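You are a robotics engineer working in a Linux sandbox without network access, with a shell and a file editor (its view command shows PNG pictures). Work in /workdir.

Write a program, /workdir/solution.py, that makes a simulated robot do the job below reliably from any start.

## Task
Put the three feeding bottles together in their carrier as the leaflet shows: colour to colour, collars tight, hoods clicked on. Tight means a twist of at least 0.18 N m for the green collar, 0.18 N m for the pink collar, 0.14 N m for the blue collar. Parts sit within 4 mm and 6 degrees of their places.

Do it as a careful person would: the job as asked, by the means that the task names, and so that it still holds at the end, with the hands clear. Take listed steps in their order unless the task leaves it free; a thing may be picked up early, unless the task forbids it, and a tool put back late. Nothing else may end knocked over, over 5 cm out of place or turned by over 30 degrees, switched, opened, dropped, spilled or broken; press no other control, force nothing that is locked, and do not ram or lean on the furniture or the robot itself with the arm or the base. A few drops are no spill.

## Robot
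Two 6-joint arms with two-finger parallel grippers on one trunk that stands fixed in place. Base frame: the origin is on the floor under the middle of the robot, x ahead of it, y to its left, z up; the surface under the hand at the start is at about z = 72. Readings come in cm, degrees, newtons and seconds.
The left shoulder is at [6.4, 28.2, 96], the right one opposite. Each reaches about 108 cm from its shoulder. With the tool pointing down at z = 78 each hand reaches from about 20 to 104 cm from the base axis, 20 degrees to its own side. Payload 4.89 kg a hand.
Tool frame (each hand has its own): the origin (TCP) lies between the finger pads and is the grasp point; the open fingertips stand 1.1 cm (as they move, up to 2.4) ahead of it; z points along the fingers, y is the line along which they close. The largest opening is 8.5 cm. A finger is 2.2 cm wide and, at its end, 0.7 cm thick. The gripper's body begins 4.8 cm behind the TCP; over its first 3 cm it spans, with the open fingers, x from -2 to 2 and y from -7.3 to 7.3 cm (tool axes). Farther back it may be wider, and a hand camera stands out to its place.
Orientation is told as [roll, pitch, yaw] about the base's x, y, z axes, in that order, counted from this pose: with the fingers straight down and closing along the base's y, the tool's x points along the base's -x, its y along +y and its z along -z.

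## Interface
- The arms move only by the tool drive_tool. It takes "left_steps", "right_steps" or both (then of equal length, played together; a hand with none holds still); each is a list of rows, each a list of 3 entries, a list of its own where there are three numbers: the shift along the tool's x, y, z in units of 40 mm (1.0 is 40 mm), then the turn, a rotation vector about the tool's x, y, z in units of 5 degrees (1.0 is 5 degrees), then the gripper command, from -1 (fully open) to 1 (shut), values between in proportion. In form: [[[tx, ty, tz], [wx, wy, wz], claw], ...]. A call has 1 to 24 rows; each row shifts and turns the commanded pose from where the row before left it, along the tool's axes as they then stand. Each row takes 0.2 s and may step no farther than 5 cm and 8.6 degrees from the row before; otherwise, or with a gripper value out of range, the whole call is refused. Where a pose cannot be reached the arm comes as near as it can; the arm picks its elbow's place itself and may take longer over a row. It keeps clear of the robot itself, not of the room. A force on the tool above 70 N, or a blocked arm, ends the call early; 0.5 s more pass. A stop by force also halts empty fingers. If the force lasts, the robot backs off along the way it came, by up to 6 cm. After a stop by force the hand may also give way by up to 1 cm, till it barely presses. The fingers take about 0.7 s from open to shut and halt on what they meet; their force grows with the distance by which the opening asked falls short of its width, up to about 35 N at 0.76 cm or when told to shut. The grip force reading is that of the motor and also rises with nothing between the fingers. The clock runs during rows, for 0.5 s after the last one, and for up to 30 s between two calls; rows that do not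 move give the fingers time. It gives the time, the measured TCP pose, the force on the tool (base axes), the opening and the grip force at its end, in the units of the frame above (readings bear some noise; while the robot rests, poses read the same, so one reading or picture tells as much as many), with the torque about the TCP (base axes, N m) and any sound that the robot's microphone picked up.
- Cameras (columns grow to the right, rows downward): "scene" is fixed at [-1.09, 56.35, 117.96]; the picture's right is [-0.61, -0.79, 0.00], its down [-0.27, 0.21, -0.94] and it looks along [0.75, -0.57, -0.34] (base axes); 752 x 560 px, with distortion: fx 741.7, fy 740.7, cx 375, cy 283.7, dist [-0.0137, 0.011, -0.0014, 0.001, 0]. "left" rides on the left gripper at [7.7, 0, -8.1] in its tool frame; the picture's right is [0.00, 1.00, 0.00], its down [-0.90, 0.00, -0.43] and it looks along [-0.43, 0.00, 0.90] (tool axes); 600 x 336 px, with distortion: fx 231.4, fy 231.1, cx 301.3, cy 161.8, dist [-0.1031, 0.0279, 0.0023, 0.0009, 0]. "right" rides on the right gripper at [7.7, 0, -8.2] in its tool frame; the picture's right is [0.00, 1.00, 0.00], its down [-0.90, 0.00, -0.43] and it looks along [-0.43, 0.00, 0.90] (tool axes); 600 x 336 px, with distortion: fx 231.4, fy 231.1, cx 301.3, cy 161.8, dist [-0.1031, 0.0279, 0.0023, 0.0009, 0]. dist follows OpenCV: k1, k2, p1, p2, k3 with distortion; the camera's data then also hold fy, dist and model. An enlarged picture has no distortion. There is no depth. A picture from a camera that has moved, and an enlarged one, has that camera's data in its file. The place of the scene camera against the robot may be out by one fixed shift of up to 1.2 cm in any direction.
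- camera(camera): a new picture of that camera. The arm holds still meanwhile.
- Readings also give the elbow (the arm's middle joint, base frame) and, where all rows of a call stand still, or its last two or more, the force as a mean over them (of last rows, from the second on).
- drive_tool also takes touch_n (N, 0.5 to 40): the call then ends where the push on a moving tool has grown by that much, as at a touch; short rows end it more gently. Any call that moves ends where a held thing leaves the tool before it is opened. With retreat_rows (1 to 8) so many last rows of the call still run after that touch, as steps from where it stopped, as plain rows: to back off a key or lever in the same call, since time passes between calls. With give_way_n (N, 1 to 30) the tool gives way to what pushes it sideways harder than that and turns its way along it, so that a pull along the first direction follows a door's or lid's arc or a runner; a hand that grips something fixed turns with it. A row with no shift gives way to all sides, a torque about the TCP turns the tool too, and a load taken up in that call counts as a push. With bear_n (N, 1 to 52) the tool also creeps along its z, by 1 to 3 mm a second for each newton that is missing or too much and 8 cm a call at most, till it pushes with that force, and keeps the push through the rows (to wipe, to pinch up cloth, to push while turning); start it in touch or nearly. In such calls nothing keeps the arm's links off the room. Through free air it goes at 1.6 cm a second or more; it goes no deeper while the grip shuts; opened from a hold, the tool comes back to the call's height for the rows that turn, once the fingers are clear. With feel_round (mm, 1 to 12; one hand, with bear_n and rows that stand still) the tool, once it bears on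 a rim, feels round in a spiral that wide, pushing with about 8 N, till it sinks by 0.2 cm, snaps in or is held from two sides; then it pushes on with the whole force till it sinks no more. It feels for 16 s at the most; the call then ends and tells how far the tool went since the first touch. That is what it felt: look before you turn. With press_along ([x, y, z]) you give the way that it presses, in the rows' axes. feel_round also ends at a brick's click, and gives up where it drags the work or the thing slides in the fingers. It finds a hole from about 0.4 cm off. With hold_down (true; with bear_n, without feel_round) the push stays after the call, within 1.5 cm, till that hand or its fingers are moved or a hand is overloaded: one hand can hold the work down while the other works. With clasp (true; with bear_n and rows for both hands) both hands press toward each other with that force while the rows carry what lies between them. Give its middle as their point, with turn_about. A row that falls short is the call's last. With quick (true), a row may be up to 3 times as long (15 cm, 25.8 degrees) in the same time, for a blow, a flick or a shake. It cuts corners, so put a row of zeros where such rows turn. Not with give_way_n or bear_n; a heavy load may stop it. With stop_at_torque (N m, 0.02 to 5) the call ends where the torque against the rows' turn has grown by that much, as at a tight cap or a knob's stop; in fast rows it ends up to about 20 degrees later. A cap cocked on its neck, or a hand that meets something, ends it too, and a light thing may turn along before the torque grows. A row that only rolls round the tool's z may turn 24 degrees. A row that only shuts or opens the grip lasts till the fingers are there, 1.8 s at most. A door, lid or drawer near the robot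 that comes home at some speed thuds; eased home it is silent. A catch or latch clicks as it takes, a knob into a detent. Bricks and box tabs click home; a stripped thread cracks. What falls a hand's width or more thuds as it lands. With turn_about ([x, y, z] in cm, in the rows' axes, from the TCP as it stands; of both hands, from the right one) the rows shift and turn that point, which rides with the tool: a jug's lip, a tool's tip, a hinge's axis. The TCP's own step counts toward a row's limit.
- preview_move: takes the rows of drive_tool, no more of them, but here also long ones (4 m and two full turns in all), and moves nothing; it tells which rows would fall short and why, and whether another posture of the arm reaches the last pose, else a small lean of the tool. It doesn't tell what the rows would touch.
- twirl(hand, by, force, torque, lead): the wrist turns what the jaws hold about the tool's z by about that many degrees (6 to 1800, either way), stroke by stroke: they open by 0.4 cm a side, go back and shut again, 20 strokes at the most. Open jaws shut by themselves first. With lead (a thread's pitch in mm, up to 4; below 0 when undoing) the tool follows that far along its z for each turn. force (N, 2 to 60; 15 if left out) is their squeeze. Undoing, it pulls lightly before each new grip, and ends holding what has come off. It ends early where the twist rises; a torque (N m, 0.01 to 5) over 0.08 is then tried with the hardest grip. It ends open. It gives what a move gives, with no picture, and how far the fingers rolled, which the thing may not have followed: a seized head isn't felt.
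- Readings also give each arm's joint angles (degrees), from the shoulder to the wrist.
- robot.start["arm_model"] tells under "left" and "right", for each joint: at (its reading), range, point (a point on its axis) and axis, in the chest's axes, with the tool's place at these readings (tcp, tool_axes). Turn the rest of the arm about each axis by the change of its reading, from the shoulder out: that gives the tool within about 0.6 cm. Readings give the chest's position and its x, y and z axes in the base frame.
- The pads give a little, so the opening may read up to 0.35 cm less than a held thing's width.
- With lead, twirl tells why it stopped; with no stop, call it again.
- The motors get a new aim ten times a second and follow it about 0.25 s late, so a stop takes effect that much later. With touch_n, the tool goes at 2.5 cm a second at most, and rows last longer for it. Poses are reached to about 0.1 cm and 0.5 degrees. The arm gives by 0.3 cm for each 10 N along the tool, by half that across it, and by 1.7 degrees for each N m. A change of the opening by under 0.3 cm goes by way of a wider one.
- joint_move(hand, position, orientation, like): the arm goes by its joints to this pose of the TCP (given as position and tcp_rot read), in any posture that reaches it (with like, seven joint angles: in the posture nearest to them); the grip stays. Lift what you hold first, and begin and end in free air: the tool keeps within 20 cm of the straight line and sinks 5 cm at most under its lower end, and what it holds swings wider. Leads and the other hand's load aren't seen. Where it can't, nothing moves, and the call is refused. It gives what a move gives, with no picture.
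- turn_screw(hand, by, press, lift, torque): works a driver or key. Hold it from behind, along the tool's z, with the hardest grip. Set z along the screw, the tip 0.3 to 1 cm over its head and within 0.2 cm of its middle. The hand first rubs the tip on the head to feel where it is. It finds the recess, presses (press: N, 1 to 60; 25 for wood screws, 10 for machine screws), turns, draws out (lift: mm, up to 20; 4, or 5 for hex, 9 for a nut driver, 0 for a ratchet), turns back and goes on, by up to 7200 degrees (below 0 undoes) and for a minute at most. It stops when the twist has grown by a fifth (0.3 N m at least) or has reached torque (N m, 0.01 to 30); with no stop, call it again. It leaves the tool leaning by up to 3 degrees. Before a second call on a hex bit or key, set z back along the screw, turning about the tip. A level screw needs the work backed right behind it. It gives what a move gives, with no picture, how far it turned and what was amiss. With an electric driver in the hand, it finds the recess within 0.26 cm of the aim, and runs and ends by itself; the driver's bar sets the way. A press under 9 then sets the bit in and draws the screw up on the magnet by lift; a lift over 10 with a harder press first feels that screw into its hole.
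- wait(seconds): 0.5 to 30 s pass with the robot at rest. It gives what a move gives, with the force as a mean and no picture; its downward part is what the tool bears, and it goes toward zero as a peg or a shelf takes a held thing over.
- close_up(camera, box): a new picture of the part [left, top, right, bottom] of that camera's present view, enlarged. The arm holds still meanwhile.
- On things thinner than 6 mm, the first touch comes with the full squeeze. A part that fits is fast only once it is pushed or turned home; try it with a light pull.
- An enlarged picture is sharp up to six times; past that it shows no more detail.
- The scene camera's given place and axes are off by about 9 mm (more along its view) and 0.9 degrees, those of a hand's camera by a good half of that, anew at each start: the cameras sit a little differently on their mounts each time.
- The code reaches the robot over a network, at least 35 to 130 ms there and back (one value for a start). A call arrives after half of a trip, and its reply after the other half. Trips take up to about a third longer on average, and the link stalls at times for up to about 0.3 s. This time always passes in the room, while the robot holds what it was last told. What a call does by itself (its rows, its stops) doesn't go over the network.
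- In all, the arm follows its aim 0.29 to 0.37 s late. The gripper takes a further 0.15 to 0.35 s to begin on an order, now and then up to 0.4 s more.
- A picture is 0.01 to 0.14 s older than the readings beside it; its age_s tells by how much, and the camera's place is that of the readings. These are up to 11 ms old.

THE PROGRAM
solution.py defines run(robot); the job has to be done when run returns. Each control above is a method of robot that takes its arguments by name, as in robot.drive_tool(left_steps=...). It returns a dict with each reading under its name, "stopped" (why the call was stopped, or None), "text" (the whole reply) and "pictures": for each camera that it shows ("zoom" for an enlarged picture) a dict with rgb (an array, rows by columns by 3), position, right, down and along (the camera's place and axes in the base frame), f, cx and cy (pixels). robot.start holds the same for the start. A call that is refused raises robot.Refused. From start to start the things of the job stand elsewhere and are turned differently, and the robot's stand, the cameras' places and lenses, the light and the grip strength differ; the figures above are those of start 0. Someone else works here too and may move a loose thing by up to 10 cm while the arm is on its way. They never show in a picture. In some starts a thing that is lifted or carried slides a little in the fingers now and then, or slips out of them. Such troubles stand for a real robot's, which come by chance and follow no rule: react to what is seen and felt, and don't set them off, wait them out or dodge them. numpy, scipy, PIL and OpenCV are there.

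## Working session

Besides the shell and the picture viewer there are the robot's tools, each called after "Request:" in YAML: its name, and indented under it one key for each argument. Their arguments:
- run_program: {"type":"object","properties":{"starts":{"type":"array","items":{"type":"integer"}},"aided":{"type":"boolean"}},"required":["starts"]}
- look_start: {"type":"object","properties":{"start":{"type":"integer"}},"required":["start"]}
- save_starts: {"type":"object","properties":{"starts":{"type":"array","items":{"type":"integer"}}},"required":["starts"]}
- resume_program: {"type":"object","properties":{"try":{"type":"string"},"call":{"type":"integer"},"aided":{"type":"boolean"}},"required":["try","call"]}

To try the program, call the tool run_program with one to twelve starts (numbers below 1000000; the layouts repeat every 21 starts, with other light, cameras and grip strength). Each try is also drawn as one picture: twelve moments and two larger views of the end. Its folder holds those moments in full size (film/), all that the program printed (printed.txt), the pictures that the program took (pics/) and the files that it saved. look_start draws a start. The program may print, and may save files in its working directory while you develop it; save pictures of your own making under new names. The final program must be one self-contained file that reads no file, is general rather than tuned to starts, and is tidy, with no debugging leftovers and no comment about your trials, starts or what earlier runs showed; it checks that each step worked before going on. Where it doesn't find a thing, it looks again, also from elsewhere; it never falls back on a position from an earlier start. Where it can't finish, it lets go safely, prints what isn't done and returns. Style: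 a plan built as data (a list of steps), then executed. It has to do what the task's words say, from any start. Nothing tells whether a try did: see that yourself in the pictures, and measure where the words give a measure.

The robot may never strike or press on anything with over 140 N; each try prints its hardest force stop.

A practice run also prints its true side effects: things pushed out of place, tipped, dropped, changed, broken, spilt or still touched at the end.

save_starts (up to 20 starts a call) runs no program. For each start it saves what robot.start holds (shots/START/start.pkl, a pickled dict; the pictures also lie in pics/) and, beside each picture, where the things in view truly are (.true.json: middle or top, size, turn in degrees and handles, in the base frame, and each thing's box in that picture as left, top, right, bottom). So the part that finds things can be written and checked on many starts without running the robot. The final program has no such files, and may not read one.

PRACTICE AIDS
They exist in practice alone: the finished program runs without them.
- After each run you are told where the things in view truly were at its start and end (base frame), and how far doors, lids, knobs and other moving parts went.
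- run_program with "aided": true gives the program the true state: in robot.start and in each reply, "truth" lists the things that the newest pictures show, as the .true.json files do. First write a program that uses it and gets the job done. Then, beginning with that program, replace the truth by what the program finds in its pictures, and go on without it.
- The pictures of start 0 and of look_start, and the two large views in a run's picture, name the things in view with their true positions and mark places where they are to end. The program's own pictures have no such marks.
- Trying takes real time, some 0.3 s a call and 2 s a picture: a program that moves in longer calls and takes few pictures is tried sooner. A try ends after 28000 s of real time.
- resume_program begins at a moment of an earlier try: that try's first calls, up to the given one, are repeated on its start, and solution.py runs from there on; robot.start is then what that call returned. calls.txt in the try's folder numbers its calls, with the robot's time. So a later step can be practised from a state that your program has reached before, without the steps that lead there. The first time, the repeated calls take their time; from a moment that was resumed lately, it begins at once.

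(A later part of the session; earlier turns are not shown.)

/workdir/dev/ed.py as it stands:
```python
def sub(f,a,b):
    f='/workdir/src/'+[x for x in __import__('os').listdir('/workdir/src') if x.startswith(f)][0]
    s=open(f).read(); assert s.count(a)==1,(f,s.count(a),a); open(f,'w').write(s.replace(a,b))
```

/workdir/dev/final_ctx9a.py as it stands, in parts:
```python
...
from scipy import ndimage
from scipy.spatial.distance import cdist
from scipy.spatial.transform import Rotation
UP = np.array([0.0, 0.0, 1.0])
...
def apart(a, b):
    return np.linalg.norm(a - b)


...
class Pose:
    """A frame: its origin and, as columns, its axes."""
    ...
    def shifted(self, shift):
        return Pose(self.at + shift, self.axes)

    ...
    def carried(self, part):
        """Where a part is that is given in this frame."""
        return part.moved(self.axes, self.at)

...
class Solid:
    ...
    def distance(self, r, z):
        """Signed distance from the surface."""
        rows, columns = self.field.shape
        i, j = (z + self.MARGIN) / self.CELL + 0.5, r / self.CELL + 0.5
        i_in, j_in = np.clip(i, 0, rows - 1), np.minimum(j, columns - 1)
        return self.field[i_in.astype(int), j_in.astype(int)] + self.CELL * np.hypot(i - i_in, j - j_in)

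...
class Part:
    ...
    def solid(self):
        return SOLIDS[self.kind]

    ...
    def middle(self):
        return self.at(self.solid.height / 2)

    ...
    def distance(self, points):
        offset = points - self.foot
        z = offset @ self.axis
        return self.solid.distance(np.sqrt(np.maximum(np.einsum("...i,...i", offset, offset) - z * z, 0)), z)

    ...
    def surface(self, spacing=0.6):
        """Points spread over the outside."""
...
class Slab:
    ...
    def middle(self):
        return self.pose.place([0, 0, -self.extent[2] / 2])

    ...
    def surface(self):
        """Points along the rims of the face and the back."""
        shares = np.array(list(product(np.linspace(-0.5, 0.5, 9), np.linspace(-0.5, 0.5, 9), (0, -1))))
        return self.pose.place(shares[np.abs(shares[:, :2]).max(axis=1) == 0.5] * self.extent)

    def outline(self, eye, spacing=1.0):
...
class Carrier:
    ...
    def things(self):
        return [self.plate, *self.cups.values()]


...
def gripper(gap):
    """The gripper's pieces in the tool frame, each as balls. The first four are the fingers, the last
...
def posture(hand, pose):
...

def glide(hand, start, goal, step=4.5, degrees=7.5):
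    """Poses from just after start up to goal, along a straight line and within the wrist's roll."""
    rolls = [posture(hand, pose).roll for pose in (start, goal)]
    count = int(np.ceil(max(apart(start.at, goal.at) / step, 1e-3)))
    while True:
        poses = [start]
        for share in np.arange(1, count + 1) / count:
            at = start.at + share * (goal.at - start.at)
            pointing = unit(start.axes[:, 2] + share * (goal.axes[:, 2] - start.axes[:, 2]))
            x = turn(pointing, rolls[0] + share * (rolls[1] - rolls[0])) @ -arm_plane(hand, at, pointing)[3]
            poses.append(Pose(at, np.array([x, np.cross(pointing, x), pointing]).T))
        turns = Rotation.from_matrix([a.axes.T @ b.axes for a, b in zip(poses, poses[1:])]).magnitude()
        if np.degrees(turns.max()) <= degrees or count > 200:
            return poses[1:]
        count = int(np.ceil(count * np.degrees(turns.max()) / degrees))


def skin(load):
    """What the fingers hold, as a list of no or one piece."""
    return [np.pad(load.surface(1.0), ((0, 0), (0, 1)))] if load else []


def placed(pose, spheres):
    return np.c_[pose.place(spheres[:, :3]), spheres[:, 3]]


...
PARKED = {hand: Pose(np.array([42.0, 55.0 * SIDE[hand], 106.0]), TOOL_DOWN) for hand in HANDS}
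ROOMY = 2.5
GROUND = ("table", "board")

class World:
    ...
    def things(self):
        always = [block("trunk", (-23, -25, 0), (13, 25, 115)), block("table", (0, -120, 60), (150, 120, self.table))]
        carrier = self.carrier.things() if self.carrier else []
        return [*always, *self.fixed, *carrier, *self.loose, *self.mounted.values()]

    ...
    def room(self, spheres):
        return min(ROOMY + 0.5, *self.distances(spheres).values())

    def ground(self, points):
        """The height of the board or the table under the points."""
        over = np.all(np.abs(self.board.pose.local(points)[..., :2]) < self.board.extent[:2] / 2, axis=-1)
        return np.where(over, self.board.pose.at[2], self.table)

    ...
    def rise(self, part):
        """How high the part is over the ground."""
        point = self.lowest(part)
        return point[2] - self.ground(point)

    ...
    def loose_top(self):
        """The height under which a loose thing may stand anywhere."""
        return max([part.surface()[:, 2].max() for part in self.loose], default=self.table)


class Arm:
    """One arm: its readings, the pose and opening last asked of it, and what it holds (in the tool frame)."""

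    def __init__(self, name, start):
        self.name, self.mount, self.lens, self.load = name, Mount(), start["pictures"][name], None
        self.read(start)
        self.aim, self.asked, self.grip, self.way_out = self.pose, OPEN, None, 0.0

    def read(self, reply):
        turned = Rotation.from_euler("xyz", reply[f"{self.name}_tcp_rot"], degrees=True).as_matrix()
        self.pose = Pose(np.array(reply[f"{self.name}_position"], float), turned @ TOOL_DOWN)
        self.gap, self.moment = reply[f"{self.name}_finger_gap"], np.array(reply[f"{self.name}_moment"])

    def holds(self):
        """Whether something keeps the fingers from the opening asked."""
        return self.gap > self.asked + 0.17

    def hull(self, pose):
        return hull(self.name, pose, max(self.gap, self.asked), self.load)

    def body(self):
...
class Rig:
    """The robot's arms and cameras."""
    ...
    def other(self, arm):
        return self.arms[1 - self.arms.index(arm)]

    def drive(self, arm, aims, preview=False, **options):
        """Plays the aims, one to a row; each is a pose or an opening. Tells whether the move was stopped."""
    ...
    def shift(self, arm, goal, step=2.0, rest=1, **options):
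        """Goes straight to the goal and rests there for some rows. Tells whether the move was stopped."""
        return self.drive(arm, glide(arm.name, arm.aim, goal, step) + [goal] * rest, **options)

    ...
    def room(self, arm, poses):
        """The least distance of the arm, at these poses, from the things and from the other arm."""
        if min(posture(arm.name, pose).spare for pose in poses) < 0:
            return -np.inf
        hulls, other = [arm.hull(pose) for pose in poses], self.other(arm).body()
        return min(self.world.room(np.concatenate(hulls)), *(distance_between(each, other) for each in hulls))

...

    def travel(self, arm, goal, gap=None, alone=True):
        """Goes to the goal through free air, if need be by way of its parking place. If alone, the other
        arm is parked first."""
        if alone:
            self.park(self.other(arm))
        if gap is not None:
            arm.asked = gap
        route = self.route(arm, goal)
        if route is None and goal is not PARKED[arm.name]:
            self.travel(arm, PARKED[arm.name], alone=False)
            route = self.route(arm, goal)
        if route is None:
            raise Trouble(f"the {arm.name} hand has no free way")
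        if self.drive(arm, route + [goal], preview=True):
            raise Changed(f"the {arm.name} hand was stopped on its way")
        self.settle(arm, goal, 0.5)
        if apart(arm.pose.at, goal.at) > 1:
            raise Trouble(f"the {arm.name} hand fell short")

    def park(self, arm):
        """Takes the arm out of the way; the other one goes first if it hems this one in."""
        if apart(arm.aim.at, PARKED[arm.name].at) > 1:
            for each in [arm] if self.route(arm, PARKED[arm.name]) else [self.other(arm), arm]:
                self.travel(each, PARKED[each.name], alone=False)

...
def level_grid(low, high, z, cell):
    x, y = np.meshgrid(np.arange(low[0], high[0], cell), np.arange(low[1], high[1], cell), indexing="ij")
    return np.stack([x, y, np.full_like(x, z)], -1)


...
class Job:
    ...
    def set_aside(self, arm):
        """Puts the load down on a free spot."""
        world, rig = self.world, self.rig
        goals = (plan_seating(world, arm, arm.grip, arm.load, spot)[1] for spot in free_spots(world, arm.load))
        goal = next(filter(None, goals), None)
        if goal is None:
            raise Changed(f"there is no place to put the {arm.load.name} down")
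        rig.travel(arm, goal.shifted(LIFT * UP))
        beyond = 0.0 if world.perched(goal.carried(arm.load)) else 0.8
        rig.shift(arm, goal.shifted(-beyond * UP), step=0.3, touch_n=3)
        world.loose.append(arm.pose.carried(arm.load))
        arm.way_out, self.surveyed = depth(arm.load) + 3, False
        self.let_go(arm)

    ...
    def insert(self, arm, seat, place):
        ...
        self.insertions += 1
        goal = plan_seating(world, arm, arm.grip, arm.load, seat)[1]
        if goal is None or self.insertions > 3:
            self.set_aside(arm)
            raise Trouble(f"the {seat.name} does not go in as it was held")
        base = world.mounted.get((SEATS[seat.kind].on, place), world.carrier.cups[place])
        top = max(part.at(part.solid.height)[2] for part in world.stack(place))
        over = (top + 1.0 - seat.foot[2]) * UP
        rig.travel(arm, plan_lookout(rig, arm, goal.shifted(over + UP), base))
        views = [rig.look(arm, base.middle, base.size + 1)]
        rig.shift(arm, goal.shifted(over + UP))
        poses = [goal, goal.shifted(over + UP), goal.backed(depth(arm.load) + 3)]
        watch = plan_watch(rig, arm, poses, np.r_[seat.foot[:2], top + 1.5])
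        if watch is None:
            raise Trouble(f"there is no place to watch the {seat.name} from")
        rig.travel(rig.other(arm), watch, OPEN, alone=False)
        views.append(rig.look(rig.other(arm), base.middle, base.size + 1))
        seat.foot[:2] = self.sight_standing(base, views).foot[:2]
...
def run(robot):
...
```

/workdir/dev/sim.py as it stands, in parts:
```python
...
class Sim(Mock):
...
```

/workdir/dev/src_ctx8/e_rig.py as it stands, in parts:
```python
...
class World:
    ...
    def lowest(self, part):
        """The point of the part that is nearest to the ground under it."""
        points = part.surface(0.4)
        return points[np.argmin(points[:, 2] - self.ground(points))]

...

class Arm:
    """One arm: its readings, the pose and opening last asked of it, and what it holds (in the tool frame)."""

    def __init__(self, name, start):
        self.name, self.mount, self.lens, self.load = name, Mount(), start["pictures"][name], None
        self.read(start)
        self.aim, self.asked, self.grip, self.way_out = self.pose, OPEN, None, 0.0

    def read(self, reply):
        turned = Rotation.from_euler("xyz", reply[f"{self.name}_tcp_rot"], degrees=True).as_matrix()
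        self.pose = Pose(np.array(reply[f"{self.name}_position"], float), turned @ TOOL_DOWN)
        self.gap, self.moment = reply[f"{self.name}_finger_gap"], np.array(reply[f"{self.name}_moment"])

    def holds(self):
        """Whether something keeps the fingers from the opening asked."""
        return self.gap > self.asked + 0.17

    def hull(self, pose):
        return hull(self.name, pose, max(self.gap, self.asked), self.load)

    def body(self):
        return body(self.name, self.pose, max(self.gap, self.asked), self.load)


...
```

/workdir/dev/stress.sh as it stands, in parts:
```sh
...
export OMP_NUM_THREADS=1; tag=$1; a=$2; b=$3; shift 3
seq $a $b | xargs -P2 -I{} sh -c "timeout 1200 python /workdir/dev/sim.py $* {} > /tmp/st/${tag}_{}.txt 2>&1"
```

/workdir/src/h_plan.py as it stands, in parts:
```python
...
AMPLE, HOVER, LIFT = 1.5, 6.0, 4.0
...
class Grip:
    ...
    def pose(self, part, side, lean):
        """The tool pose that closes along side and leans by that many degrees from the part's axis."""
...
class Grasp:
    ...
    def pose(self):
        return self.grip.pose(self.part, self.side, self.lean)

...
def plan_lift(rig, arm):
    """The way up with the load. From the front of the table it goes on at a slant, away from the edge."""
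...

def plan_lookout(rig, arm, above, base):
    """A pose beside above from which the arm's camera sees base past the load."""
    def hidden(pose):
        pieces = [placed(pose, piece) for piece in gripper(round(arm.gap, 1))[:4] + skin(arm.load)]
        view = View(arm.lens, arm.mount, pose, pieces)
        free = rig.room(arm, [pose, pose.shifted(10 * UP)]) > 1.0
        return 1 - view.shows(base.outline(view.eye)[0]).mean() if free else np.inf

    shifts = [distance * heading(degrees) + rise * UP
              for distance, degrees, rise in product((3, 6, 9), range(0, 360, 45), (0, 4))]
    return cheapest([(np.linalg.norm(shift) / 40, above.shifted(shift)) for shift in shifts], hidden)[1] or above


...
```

View /workdir/dev/o.png

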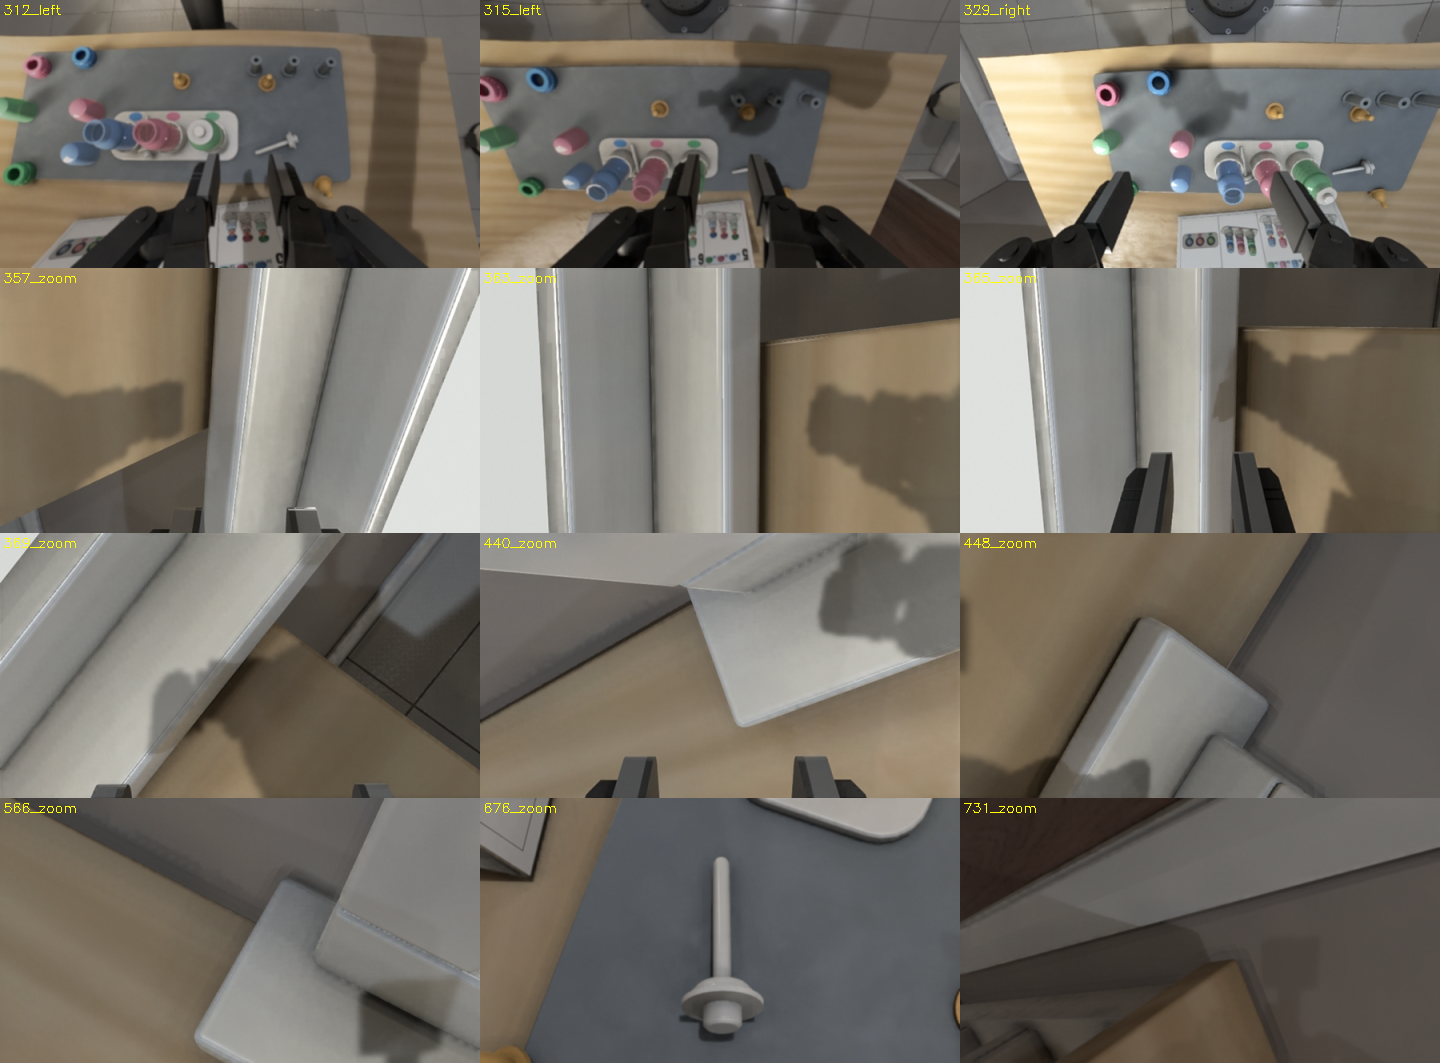

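```bash
cd /workdir && diff dev/final_ctx7.py dev/final_ctx9a.py | grep "^[<>]" | cut -c1-150 | head -190
```

```text
<     """Something did not go as planned."""
>     """Something did not go as planned. weight is how many of a step's tries that uses up."""
>     weight = 1
> class Lost(Changed):
>     """A part is nowhere to be seen."""
>     weight = 4
> 
> 
<         self.fixed, self.loose, self.mounted = [], [], {}
>         self.fixed, self.loose, self.mounted, self.ruled_out = [], [], {}, []
>     def rise(self, part):
>         """How high the part is over the ground."""
>         point = self.lowest(part)
>         return point[2] - self.ground(point)
> 
<         point = self.lowest(part)
<         return point[2] > self.ground(point) + 0.35
>         return self.rise(part) > 0.35
<                     name, each.load = each.load.name, None
>                     name, each.load, each.way_out = each.load.name, None, max(each.way_out, 1.0)
< def detect(wanted, views, world, seats):
<     """Finds the wanted (kind, colour) pairs, as far as they are there. Large kinds come first; of each, first those
<     that plainly rest on the ground, then those that may be perched on something, such as on one of the seats."""
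<     middle, top = world.board.pose.at, max(part.middle[2] + 7 for part in seats)
<     volume = ColourVolume(views, [*middle[:2] - [26, 62], world.table + 0.25], [*middle[:2] + [34, 62], top],
> def detect(wanted, views, world, seats, area, least):
>     """Finds the wanted (kind, colour) pairs that are in the area, whose corners are given from the board's middle.
>     Large kinds come first; of each, first those that plainly rest on the ground, then, down to the least score,
>     those that may be perched on something, such as on one of the seats."""
>     corners, top = world.board.pose.at[:2] + area, max(part.middle[2] + 7 for part in seats)
>     volume = ColourVolume(views, [*corners.min(axis=0), world.table + 0.25], [*corners.max(axis=0), top],
> 
>     def merit(part):
>         """An upright part looks much like an inverted one that is sunk in the ground."""
>         inverted = (part.tilt > 135) * (0.03 + 0.4 * max(-world.rise(part), 0) if 180 in RESTS[part.kind] else 0.3)
>         return part.score * (1 - inverted - 0.15 * world.perched(part))
> 
<         for part in sorted(fits, key=lambda part: -part.score * (1 - 0.1 * (part.tilt > 135) - 0.15 * world.perched(part))):
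<             surface = part.surface()
<             if (missing[part.kind, part.colour] and part.score > (0.2 if perched else 0.42)
<                     and all(apart(other.middle, part.middle) > 2.8 for other in found)
<                     and all(thing.distance(surface).min() > -0.45 for thing in found + list(world.mounted.values()))):
>         for part in sorted(fits, key=merit, reverse=True):
>             surface, known = part.surface(), world.loose + found
>             lenient = perched and all(apart(point, part.middle) > 2 for point in world.ruled_out)
>             if (missing[part.kind, part.colour] and merit(part) > (least if lenient else 0.42)
>                     and all(apart(other.middle, part.middle) > 2.8 for other in known)
>                     and all(thing.distance(surface).min() > -0.45 for thing in known + list(world.mounted.values()))):
<         for side, lean in product(sides, range(-150, 151, 10)):
>         for side, lean in product(sides, range(-170, 181, 10)):
> # The ways to put a part down, the best first: its tilt, and how far over the board it is let go.
> # A collar does not lie, but tips upright from its edge.
> PUT_DOWN = {"bottle": [(0, 0), (90, 0), (-90, 0)], "tube": [(79, 0), (-79, 0), (0, 0)], "teat": [(0, 0), (108, 0), (-108, 0)],
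>             "collar": [(0, 0), (58, 0), (-58, 0), (60, 2), (-60, 2)], "hood": [(0, 0), (94, 0), (-94, 0)]}
> 
> 
<     """Poses in which to put the part down at the roomiest places on the board, the steadiest first.
<     A collar does not lie, but is stood on its edge so that it tips upright."""
>     """Poses in which to put the part down at the roomiest places on the board, the best first and upside down last."""
<     lying = 55 if part.kind == "collar" else RESTS[part.kind][1]
<     for tilt, place in product((lying, -lying, 0) if part.kind == "tube" else (0, lying, -lying), (best, second)):
>     for (tilt, rise), place in product(PUT_DOWN[part.kind] + [(180, 0)], (best, second)):
<         yield spot.moved(shift=place - [*spot.middle[:2], spot.surface(0.2)[:, 2].min()])
>         yield spot.moved(shift=place - [*spot.middle[:2], spot.surface(0.2)[:, 2].min() - rise])
> 
> 
> def plan_lift(rig, arm):
>     """The way up with the load. From the front of the table it goes on at a slant, away from the edge."""
>     lifted = arm.aim.shifted(LIFT * UP)
>     inward = min(rig.world.board.middle[0] - 6 - lifted.carried(arm.load).middle[0], 10)
>     slants = [glide(arm.name, lifted, lifted.shifted(inward * np.array([1, 0, slope])), 2.5)
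>               for slope in (0.3, 0.8) if inward > 2]
>     slant = next((slant for slant in slants if rig.room(arm, slant) > AMPLE), [])
>     way = glide(arm.name, arm.aim, lifted, 0.8) + slant
>     return way + way[-1:]
> OVER_BACK = [((2, 54, 35), (32, 46, 0), 0), ((14, 46, 35), (38, 42, 0), 0), ((6, 30, 37), (34, 38, 0), 0)]
> # Where parts are looked for, from the board's middle: round the board, and at the back of the table on the left.
> AROUND, BACK = np.array([(-26, -66), (34, 66)]), np.array([(14, 0), (60, 66)])
> def misfit(part, seat):
>     """How far a part is seen off its seat; over 1 is more than an error of sight."""
>     return max(apart(part.middle, seat.middle) / 0.45, part.tilt / 7) if part.name == seat.name else np.inf
> 
> 
>     def find_missing(self, views, area, least=0.28):
>         """Notes the missing parts that the views show in the area. One that needs no click may be in its place."""
>         world = self.world
>         seats = {(kind, place): self.seat(kind, place)
>                  for place in COLOURS for kind in [*SEATS][len(world.stack(place)) - 1:][:1]}
>         for part in detect(self.missing(), views, world, seats.values(), area, least) if self.missing() else ():
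>             taken = {key: seat for key, seat in seats.items() if misfit(part, seat) < 0.65 and not SEATS[part.kind].sound}
>             world.mounted.update(taken)
>             if not taken:
>                 world.loose.append(part)
> 
<         seats = [self.seat(kind, place) for place in COLOURS for kind in [*SEATS][len(world.stack(place)) - 1:][:1]]
<         world.loose = detect(self.missing(), views, world, seats)
>         self.find_missing(views, AROUND)
<         """Finds the carrier and the loose parts anew, looking from elsewhere while any is missing."""
>         """Finds the carrier and the loose parts anew. While any is missing, it looks at the back of the table,
>         then takes a fainter match, and then looks from elsewhere."""
<         for offset in ELSEWHERE:
>         for offset, faint in zip(ELSEWHERE, (0.23, 0.23, 0.18, 0.18)):
>             for arm in self.rig.arms:
>                 if self.missing():
>                     far_views = [self.rig.look(arm) for _ in self.tour(arm, OVER_BACK, offset)]
>                     self.find_missing(far_views, BACK * [1, SIDE[arm.name]])
>             self.find_missing(views, AROUND, faint)
>             world.ruled_out.append(part.middle)
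<         """Measures afresh where a cup, or a part in its place, stands."""
<         seen = fit(part, views, (0.8, 0.4, 0.2), self.world.things(), 0, lambda each: [(UP, each.foot, part.foot[2], 0.002)])
>         """Measures afresh where a cup, or a part in its place, stands. One level view does not tell how far off it is."""
>         sight = unit(part.middle - views[0].eye)
>         kept = [UP, sight] if len(views) == 1 and abs(sight[2]) < 0.5 else [UP]
>         seen = fit(part, views, (0.8, 0.4, 0.2), self.world.things(), 0,
>                    lambda each: [(direction, each.foot, direction @ part.foot, 0.002) for direction in kept])
<         fits = [fit(guess, views, reaches, self.world.things(), lean, centred)
<                 for reaches, lean in (((0.5, 0.3, 0.15), 4), ((2.0, 1.0, 0.5, 0.3, 0.15), 15))]
>         def searched(degrees):
>             turned = guess.moved(shift=-guess.middle).moved(turn(side, degrees), guess.middle)
>             return fit(turned, views, (2.0, 1.0, 0.5, 0.3, 0.15), self.world.things(), 15, centred)
> 
>         fits = [fit(guess, views, (0.5, 0.3, 0.15), self.world.things(), 4, centred), searched(0)]
>         if max(part.score for part in fits) < 0.42:
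>             fits += map(searched, range(30, 360, 30))
<         rig.shift(arm, arm.aim.shifted(LIFT * UP), step=0.8)
>         rig.drive(arm, plan_lift(rig, arm))
<         rig.shift(arm, goal.shifted(-0.8 * UP), step=0.3, touch_n=3)
>         beyond = 0.0 if world.perched(goal.carried(arm.load)) else 0.8
>         rig.shift(arm, goal.shifted(-beyond * UP), step=0.3, touch_n=3)
>             if angle_between(goal.axes @ arm.load.axis, UP) > 25:
>                 raise Trouble(f"the {seat.name} is turned in the fingers")
<                 raise Changed(f"the {seat.name} is not to be found")
>                 raise Lost(f"the {seat.name} is not to be found")
<             if seen.score < 0.2 or apart(seen.middle, seat.middle) > 0.45 or seen.tilt > 7:
>             if seen.score < 0.2 or misfit(seen, seat) > 1:
< TRIES = 8
> TRIES = 12
<             failures[step] += 1
>             failures[step] += getattr(trouble, "weight", 1)
```

```bash
cd /workdir && cp -r src dev/src_ctx9a && python - <<'E'
exec(open('/workdir/dev/ed.py').read())
s=open('src/h_plan.py').read(); a=s.index('def plan_lift'); b=s.index('def plan_lookout'); open('src/h_plan.py','w').write(s[:a]+s[b:])
sub('i','''        rig.drive(arm, plan_lift(rig, arm))
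''','''        rig.shift(arm, arm.aim.shifted(LOW * UP), step=0.5)
''')
sub('b','''        """Points along the rims of the face and the back."""
        shares = np.array(list(product(np.linspace(-0.5, 0.5, 9), np.linspace(-0.5, 0.5, 9), (0, -1))))
        return self.pose.place(shares[np.abs(shares[:, :2]).max(axis=1) == 0.5] * self.extent)
''','''        """Points spread over the face and the back."""
        shares = np.linspace(-0.5, 0.5, 25)
        return self.pose.place(np.array(list(product(shares, shares, (0, -1)))) * self.extent)
''')
sub('d','''def glide(hand, start, goal, step=4.5, degrees=7.5):
    """Poses from just after start up to goal, along a straight line and within the wrist's roll."""
    rolls = [posture(hand, pose).roll for pose in (start, goal)]
    count = int(np.ceil(max(apart(start.at, goal.at) / step, 1e-3)))
    while True:
        poses = [start]
        for share in np.arange(1, count + 1) / count:
            at = start.at + share * (goal.at - start.at)
''','''def glide(hand, start, goal, step=4.5, degrees=7.5, via=()):
    """Poses from just after start up to goal, in straight lines by way of the points via, within the wrist's roll."""
    rolls, corners = [posture(hand, pose).roll for pose in (start, goal)], np.array([start.at, *via, goal.at])
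    marks = np.r_[0, np.cumsum(np.linalg.norm(np.diff(corners, axis=0), axis=1) + 1e-6)]
    count = int(np.ceil(marks[-1] / step))
    while True:
        poses = [start]
        for share in np.arange(1, count + 1) / count:
            at = np.array([np.interp(share * marks[-1], marks, column) for column in corners.T])
''')
sub('e','''ROOMY = 2.5
''','''ROOMY, LOW = 2.5, 2.0
''')
sub('e','''        return max([part.surface()[:, 2].max() for part in self.loose], default=self.table)
''','''        return max([part.surface()[:, 2].max() for part in self.loose], default=self.table)

    def relief(self):
        """A function that tells how far balls have to rise to keep LOW away from all that is on the table."""
        low, high = np.array([0, -100]), np.array([150, 100])

        def cells(points):
            return tuple(np.rint(np.clip(points[:, :2], low, high - 1) - low).astype(int).T)

        heights = self.ground(level_grid(low, high, 0.0, 1))
        points = np.concatenate([thing.surface() for thing in self.things() if thing.kind not in (*GROUND, "trunk")])
        np.maximum.at(heights, cells(points), points[:, 2])
        widened = np.array([cv2.dilate(heights, cv2.getStructuringElement(cv2.MORPH_ELLIPSE, (2 * reach + 1,) * 2))
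                            for reach in range(12)])
        return lambda spheres: np.max(widened[np.ceil(spheres[:, 3] + LOW).astype(int), *cells(spheres)]
                                      + LOW + spheres[:, 3] - spheres[:, 2])

    def hazard(self, part):
        """How bad a fall of the part would be: worse from higher up, off the board's free strip and by the carrier."""
        spot = np.r_[part.middle[:2], self.carrier.pose.at[2]]
        place = 1 + ((spot[0] - self.board.middle[0] + 6) / 10) ** 2 + max(3 - self.carrier.plate.distance(spot) / 2, 0)
        return place * (part.middle[2] - part.solid.height / 2 * abs(part.axis[2]) - self.table)
''')
sub('e','''    def travel(self, arm, goal, gap=None, alone=True):
        """Goes to the goal through free air, if need be by way of its parking place. If alone, the other
        arm is parked first."""
        if alone:
            self.park(self.other(arm))
        if gap is not None:
            arm.asked = gap
        route = self.route(arm, goal)
''','''    def low_route(self, arm, goal):
        """The way to the goal on which a load that slips comes to the least harm, or None. It keeps just
        clear of the things, and goes straight or by way of a point over the board."""
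        world, start, relief = self.world, arm.aim, self.world.relief()
        level = Pose(np.r_[goal.at[:2], start.at[2]], goal.axes)
        grid = world.board.pose.place(level_grid((-12, -30), (7, 31), start.at[2] - world.board.pose.at[2], 6))
        held, ways = np.concatenate(gripper(round(arm.gap, 1)) + skin(arm.load)), []
        for via in [start.at, *grid.reshape(-1, 3)]:
            if apart(start.at, via) + apart(via, level.at) < apart(start.at, level.at) + 25:
                poses = [start, *glide(arm.name, start, level, 2.5, via=[via])]
                rises = np.array([relief(placed(pose, held)) for pose in poses])
                rises[[0, -1]] = np.maximum(rises[[0, -1]], [0, goal.at[2] - start.at[2]])
                places = [pose.at for pose in poses]
                rises = (rises - 1.5 * cdist(places, places)).max(axis=1)
                poses = [pose.shifted(rise * UP) for pose, rise in zip(poses, rises)]
                ways.append((sum(world.hazard(pose.carried(arm.load)) for pose in poses), [start, *poses, goal]))
        wanted = min(self.room(arm, [start, goal]), LOW) - 0.7
        for _, poses in sorted(ways, key=lambda way: way[0])[:8]:
            path = [pose for a, b in zip(poses, poses[1:]) for pose in glide(arm.name, a, b, 4.7, 8)]
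            if self.room(arm, path) > max(wanted, 0):
                return path

    def travel(self, arm, goal, gap=None, alone=True, low=False):
        """Goes to the goal through free air, if need be by way of its parking place. If alone, the other
        arm is parked first."""
        if alone:
            self.park(self.other(arm))
        if gap is not None:
            arm.asked = gap
        route = low and self.low_route(arm, goal) or self.route(arm, goal)
''')
sub('i','''        rig.travel(arm, goal.shifted(LIFT * UP))
''','''        rig.travel(arm, goal.shifted(LOW * UP), low=True)
''')
sub('i','''        rig.travel(arm, plan_lookout(rig, arm, goal.shifted(over + UP), base))
''','''        rig.travel(arm, plan_lookout(rig, arm, goal.shifted(over + UP), base), low=True)
''')
E
cat > dev/lr.py <<'E'
# plots the low routes of a mock run
import sys
A=sys.argv[1:]; sys.argv=sys.argv[:1]
exec(open('/workdir/dev/sim.py').read())
_l=Rig.low_route; IM=[]
def lr(s,arm,goal):
    t=time.time(); p=_l(s,arm,goal); t=time.time()-t; w=s.world
    im=np.full((330,640,3),255,np.uint8); c=w.board.pose.at
    px=lambda X:np.c_[320-(X[:,1]-c[1])*5.5,190-(X[:,0]-c[0])*5.5].astype(np.int32)
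    for th in w.things():
        if th.kind not in('table','trunk'): cv2.polylines(im,[cv2.convexHull(px(th.surface()))],True,(120,120,120),1)
    hs=[]
    for q in p or []:
        L=q.carried(arm.load); h=w.rise(L); hs.append(round(h)); cv2.circle(im,tuple(px(L.middle[None])[0].tolist()),3,(0,int(max(200-h*15,0)),int(min(h*20,255))),-1)
    cv2.putText(im,f'{arm.load.name} {t:.1f}s',(5,15),0,.5,(0,0,0)); IM.append(im); print(arm.load.name,f'{t:.1f}s',hs if p else 'NONE',p and round(s.room(arm,p),1))
    return p
Rig.low_route=lr
for n in map(int,A):
    S=Sim(n,{}); run(S); print(n,dict(S.hits))
IM=IM[:15]; IM+=[IM[0]*0]*(-len(IM)%3)
cv2.imwrite('/workdir/dev/o.png',cv2.resize(np.vstack([np.hstack(IM[i:i+3]) for i in range(0,len(IM),3)]),None,fx=.75,fy=.75,interpolation=cv2.INTER_AREA))
E
OMP_NUM_THREADS=1 python dev/lr.py 4 5 2>&1 | tail -42
```

```text
green bottle 0.1s [5, 5, 2, 2, 5, 6, 6, 6, 5, 6, 6, 6, 6, 6, 6, 6] 2.0
pink bottle 0.2s [3, 2, 2, 2, 2, 2, 3, 6, 10, 13, 13, 13, 13, 13, 13, 10, 6, 6, 4, 2, 2, 2, 2, 3, 6, 6, 6, 6, 6, 6, 6] 2.0
blue bottle 0.4s [6, 6, 4, 3, 6, 6, 6, 6, 6, 6, 4, 2, 2, 2, 2, 2, 4, 7, 7, 7, 7, 7, 7, 7, 7, 7, 7, 7, 7, 6] 2.0
white tube 0.1s [3, 2, 2, 2, 2, 2, 2, 2, 2, 2, 3, 6, 10, 14, 14, 14, 14] 2.0
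white tube 0.2s [3, 3, 3, 3, 3, 3, 3, 2, 2, 2, 2, 2, 2, 2, 2, 2, 2, 2, 2, 2, 2, 6, 10, 14, 14, 14, 14] 2.0
white tube 0.3s [2, 2, 2, 2, 3, 6, 6, 6, 6, 6, 6, 5, 5, 4, 6, 6, 6, 6, 6, 6, 6, 4, 2, 5, 7, 9, 11, 14, 14] 2.0
amber teat 0.1s [2, 2, 2, 2, 2, 2, 6, 10, 14, 15, 15, 15, 15] 2.0
amber teat 0.1s [6, 7, 7, 6, 2, 2, 2, 3, 4, 7, 11, 15, 15, 15, 15, 15] 2.0
amber teat 0.2s [3, 2, 2, 2, 2, 2, 2, 3, 5, 7, 7, 7, 4, 2, 2, 2, 2, 2, 2, 4, 8, 11, 14, 17, 15, 15, 15, 15] 2.0
green collar 0.2s [2, 2, 2, 2, 3, 7, 7, 7, 7, 7, 7, 7, 4, 2, 2, 2, 2, 3, 7, 10, 14, 18, 18, 18, 18, 18, 18] 2.0
pink collar 0.2s [2, 3, 4, 4, 4, 4, 4, 7, 3, 2, 5, 7, 10, 14, 18, 18, 18, 18, 18] 2.0
blue collar 0.1s [2, 2, 6, 7, 7, 7, 10, 14, 18, 18, 18, 18] 2.0
The green collar is tight at 0.43 N m.
The pink collar is tight at 0.43 N m.
The blue collar is tight at 0.37 N m.
green hood 0.2s [2, 2, 2, 2, 6, 7, 7, 7, 7, 6, 2, 2, 2, 2, 2, 2, 2, 2, 2, 3, 7, 11, 15, 18, 18, 18, 18, 18] 2.0
pink hood 0.1s [3, 3, 3, 2, 2, 2, 2, 2, 2, 3, 7, 11, 15, 18, 18, 18, 18, 18] 2.0
blue hood 0.1s [7, 11, 14, 18, 18, 18, 18, 18] 2.0
All three bottles are put together.
4 {}
green bottle 0.1s [2, 2, 3, 6, 6, 6, 6, 6, 6, 6, 6, 6, 6] 2.0
pink bottle 0.3s [3, 2, 2, 4, 4, 5, 7, 10, 13, 13, 13, 13, 13, 12, 10, 8, 5, 2, 2, 2, 2, 2, 2, 2, 3, 6, 6, 6, 10, 10] 2.0
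blue bottle 0.2s [6, 6, 6, 3, 2, 2, 2, 2, 2, 2, 2, 2, 2, 2, 3, 6, 6, 6, 6, 6, 6, 6] 2.0
white tube 0.1s [2, 3, 3, 3, 3, 6, 6, 3, 3, 2, 2, 3, 6, 10, 14, 14, 14, 14] 2.0
white tube 0.2s [3, 3, 2, 2, 2, 2, 2, 2, 2, 2, 2, 2, 2, 2, 2, 2, 2, 4, 6, 8, 10, 12, 14, 14, 14] 2.0
white tube 0.2s [5, 6, 6, 6, 6, 6, 6, 6, 3, 2, 2, 2, 2, 2, 2, 2, 2, 5, 8, 11, 14, 18, 18] 2.0
amber teat 0.2s [2, 2, 2, 2, 2, 2, 2, 2, 2, 2, 4, 8, 12, 15, 15, 15, 15, 15] 2.0
amber teat 0.1s [4, 7, 10, 11, 10, 6, 6, 6, 6, 6, 6, 3, 2, 2, 4, 8, 12, 15, 15, 15, 15, 15] 2.0
amber teat 0.2s [3, 5, 6, 6, 6, 6, 6, 6, 6, 6, 6, 3, 2, 3, 2, 2, 2, 2, 4, 8, 11, 15, 15, 15, 15, 15] 2.0
green collar 0.2s [2, 4, 4, 4, 3, 2, 3, 3, 3, 2, 2, 2, 2, 2, 2, 2, 2, 2, 5, 8, 12, 16, 18, 18, 18, 18] 2.0
pink collar 0.2s [3, 3, 6, 7, 7, 7, 7, 6, 2, 2, 2, 2, 3, 5, 8, 12, 16, 18, 18, 18, 18] 2.0
blue collar 0.1s [2, 2, 2, 3, 7, 10, 14, 18, 18, 18, 18] 2.0
The green collar is tight at 0.43 N m.
The pink collar is tight at 0.43 N m.
The blue collar is tight at 0.37 N m.
green hood 0.2s [2, 2, 2, 2, 2, 2, 2, 2, 2, 3, 7, 11, 14, 18, 18, 18, 22, 22] 2.0
pink hood 0.2s [2, 2, 2, 2, 2, 2, 2, 2, 2, 2, 3, 5, 7, 11, 15, 18, 18, 18, 18, 18] 2.0
blue hood 0.2s [5, 3, 2, 2, 2, 2, 2, 2, 2, 2, 2, 2, 2, 2, 2, 2, 2, 3, 6, 8, 11, 13, 15, 18, 18, 18, 18, 18, 18, 18] 2.0
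All three bottles are put together.
5 {}
```

View /workdir/dev/o.png

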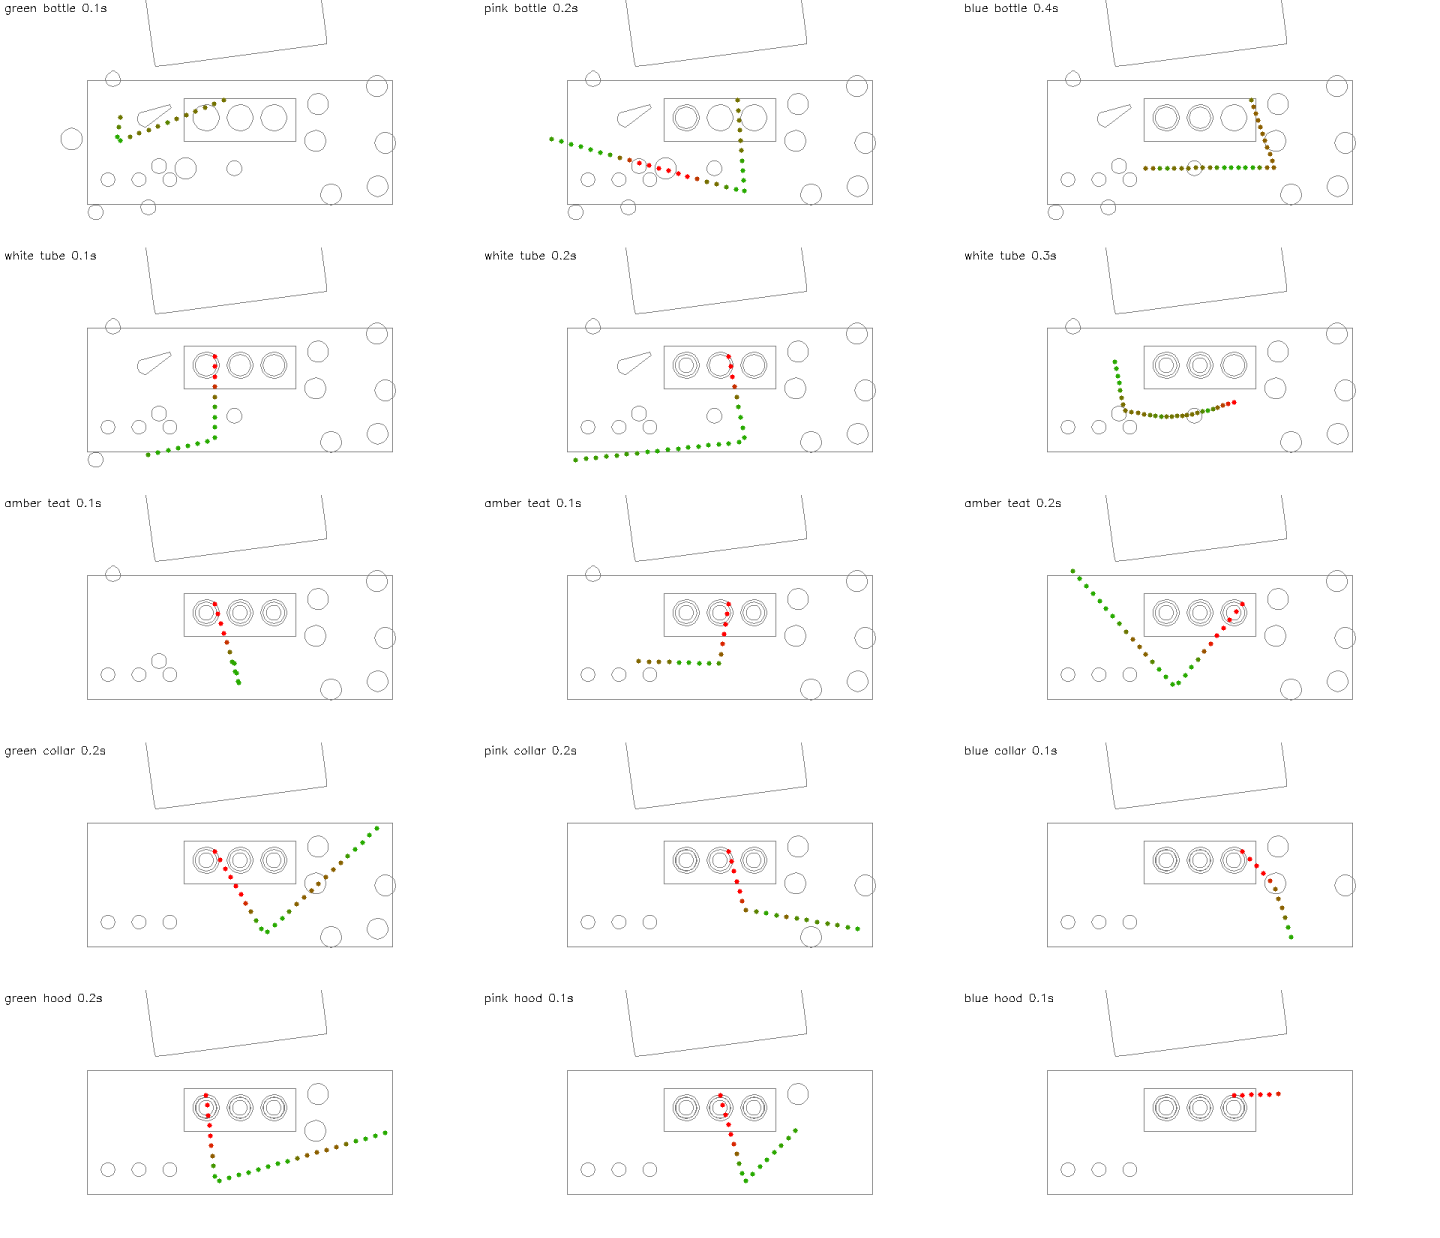

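```bash
cd /workdir && python - <<'E'
exec(open('/workdir/dev/ed.py').read())
s=open('src/e_rig.py').read(); a=s.index('    def low_route'); b=s.index('    def travel')
s=s[:a]+'''    def low_route(self, arm, goal):
        """The way to the goal on which a load that slips would come to the least harm, or None. It keeps just
        over the table and goes round the things, or over them, and it climbs late."""
        world, start, relief = self.world, arm.aim, self.world.relief()
        level = Pose(np.r_[goal.at[:2], start.at[2]], goal.axes)
        held = np.concatenate(gripper(round(arm.gap, 1)) + skin(arm.load))

        def rises(poses):
            """How far to raise the poses, from the start to the goal, for a way that is free and not too steep."""
            needed = np.array([relief(placed(pose, held)) for pose in poses])
            needed[[0, -1]] = np.maximum(needed[[0, -1]], [0, goal.at[2] - start.at[2]])
            places = [pose.at for pose in poses]
            return (needed - SLOPE * cdist(places, places)).max(axis=1)

        corners = np.array([start.at, goal.at, world.board.pose.place([-12, 0, 0])])
        grid = level_grid(corners.min(axis=0) - 9, corners.max(axis=0) + 9, start.at[2], 2).reshape(-1, 3)
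        places = np.r_[[start.at], grid, [level.at]]
        bottom = world.lowest(start.carried(arm.load)) - start.at
        bottom[:2] = start.carried(arm.load).middle[:2] - start.at[:2]
        hazards = world.hazard(places + bottom + rises([Pose(place, start.axes) for place in places])[:, None] * UP)
        steps = cdist(places, places) + 0.01
        onward = dijkstra(steps * (steps < 5) * (hazards + hazards[:, None]), indices=-1, return_predecessors=True)[1]
        via = [0]
        while onward[via[-1]] >= 0:
            via.append(onward[via[-1]])
        poses = [start, *glide(arm.name, start, level, 2.5, via=places[via])]
        poses = [start, *(pose.shifted(rise * UP) for pose, rise in zip(poses, rises(poses))), goal]
        path = [pose for a, b in zip(poses, poses[1:]) for pose in glide(arm.name, a, b, 4.7, 8)]
        return path if self.room(arm, path) > max(min(self.room(arm, [start, goal]), LOW) - 0.7, 0) else None

'''+s[b:]
a=s.index('    def hazard'); b=s.index('class Arm')
s=s[:a]+'''    def hazard(self, points):
        """How bad a fall from the points would be: worse from higher up, off the board's free strip and by the carrier."""
        beside = self.carrier.plate.distance(points * [1, 1, 0] + self.carrier.pose.at * UP)
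        place = 1 + ((points[:, 0] - self.board.middle[0] + 6) / 10) ** 2 + np.maximum(3 - beside / 2, 0)
        return place * np.maximum(points[:, 2] - self.table, 1)


'''+s[b:]
open('src/e_rig.py','w').write(s)
sub('e','ROOMY, LOW = 2.5, 2.0\n','ROOMY, LOW, SLOPE = 2.5, 2.0, 1.5\n')
sub('a','from scipy.spatial.distance','from scipy.sparse.csgraph import dijkstra\nfrom scipy.spatial.distance')
E
OMP_NUM_THREADS=1 python dev/lr.py 4 5 2>&1 | tail -42
```

```text
green bottle 0.1s [5, 6, 6, 6, 6, 6, 4, 6, 6, 6, 6, 6, 6, 6] 2.0
pink bottle 0.2s [3, 2, 2, 2, 2, 2, 3, 6, 7, 11, 13, 13, 13, 13, 13, 13, 9, 6, 6, 6, 3, 6, 6, 6, 6, 6, 6, 6] 2.0
blue bottle 0.1s [6, 6, 4, 2, 2, 2, 2, 2, 2, 2, 2, 2, 2, 2, 2, 2, 2, 2, 3, 4, 7, 7, 7, 7, 7, 7, 7, 7, 7, 7, 7, 6] 2.0
white tube 0.1s [3, 2, 2, 2, 2, 2, 2, 2, 2, 3, 6, 10, 14, 14, 14, 14] 2.0
white tube 0.1s [3, 2, 2, 2, 2, 2, 2, 2, 3, 3, 2, 2, 2, 2, 2, 2, 3, 2, 3, 6, 10, 14, 14, 14, 14] 2.0
white tube 0.1s NONE None
amber teat 0.1s [2, 2, 4, 8, 11, 14, 15, 15, 15, 15] 2.0
amber teat 0.1s [6, 6, 7, 7, 5, 2, 2, 2, 2, 2, 4, 7, 11, 14, 15, 15, 15, 15] 2.0
amber teat 0.1s [3, 2, 2, 2, 2, 2, 2, 2, 2, 2, 5, 6, 6, 6, 6, 2, 2, 2, 2, 2, 2, 2, 2, 2, 2, 2, 4, 7, 7, 7, 8, 11, 14, 15, 15, 15] 2.0
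green collar 0.1s [2, 2, 2, 2, 2, 2, 4, 2, 2, 4, 4, 4, 4, 4, 2, 2, 2, 2, 2, 2, 2, 2, 2, 5, 8, 12, 16, 18, 18, 18, 18] 2.0
pink collar 0.1s [2, 2, 4, 4, 4, 4, 4, 4, 2, 2, 2, 2, 2, 2, 5, 9, 12, 16, 18, 18, 18, 18] 2.0
blue collar 0.1s [2, 2, 3, 6, 7, 7, 7, 8, 11, 14, 18, 18, 18, 18] 2.0
The green collar is tight at 0.43 N m.
The pink collar is tight at 0.43 N m.
The blue collar is tight at 0.37 N m.
green hood 0.1s [2, 2, 2, 2, 2, 2, 2, 2, 2, 2, 2, 2, 2, 2, 2, 2, 2, 2, 2, 5, 8, 11, 15, 18, 18, 18, 18, 18] 2.0
pink hood 0.1s [3, 2, 2, 2, 2, 2, 2, 2, 2, 2, 2, 4, 7, 11, 15, 18, 18, 18, 18, 18] 2.0
blue hood 0.1s [7, 11, 14, 18, 18, 18, 18, 18] 2.0
All three bottles are put together.
4 {}
green bottle 0.1s [2, 2, 2, 2, 2, 2, 3, 3, 3, 6, 6, 6, 6] 2.0
pink bottle 0.2s [3, 2, 2, 4, 5, 6, 6, 7, 11, 13, 13, 13, 13, 13, 12, 9, 8, 5, 2, 2, 2, 2, 2, 2, 2, 6, 6, 6, 10, 10] 2.0
blue bottle 0.1s [6, 6, 6, 6, 3, 2, 2, 2, 2, 2, 2, 2, 2, 2, 6, 6, 6, 3, 3, 3, 3, 6, 3, 6, 6, 6, 6] 2.0
white tube 0.1s [2, 3, 2, 3, 6, 6, 6, 3, 2, 2, 2, 3, 6, 10, 14, 14, 14, 14] 2.0
white tube 0.1s [3, 3, 2, 2, 2, 2, 2, 2, 2, 2, 2, 2, 2, 2, 2, 2, 4, 5, 7, 8, 10, 12, 14, 14, 14] 2.0
white tube 0.1s [5, 6, 6, 6, 6, 6, 6, 6, 6, 6, 3, 2, 2, 2, 2, 2, 2, 2, 2, 3, 5, 8, 11, 15, 18, 18] 2.0
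amber teat 0.1s [2, 2, 2, 2, 2, 2, 2, 2, 2, 2, 4, 8, 11, 15, 15, 15, 15, 15] 2.0
amber teat 0.1s [7, 3, 2, 2, 2, 2, 5, 6, 6, 6, 6, 3, 2, 2, 2, 2, 4, 7, 11, 14, 15, 15, 15, 15] 2.0
amber teat 0.1s [3, 2, 2, 2, 2, 2, 2, 2, 2, 6, 6, 6, 6, 3, 2, 2, 2, 2, 2, 2, 2, 2, 2, 2, 2, 2, 2, 3, 7, 10, 14, 15, 15, 15] 2.0
green collar 0.1s [2, 4, 4, 4, 4, 4, 2, 2, 2, 2, 2, 2, 2, 2, 2, 2, 2, 5, 9, 12, 16, 18, 18, 18, 18] 2.0
pink collar 0.1s [3, 3, 3, 4, 4, 4, 4, 4, 3, 3, 2, 2, 2, 2, 4, 7, 11, 14, 18, 18, 18, 18, 18] 2.0
blue collar 0.1s [2, 2, 2, 3, 7, 11, 14, 18, 18, 18, 18] 2.0
The green collar is tight at 0.43 N m.
The pink collar is tight at 0.43 N m.
The blue collar is tight at 0.37 N m.
green hood 0.1s [2, 2, 2, 2, 2, 2, 2, 2, 3, 5, 8, 12, 16, 18, 18, 18, 22, 22] 2.0
pink hood 0.1s [2, 2, 2, 2, 2, 2, 2, 2, 2, 2, 2, 5, 8, 11, 15, 18, 18, 18, 18, 18] 2.0
blue hood 0.1s [5, 3, 2, 2, 2, 2, 2, 2, 2, 2, 4, 5, 7, 9, 10, 12, 14, 15, 17, 18, 18, 18, 18, 18, 18, 18, 18, 18] 2.0
All three bottles are put together.
5 {}
```

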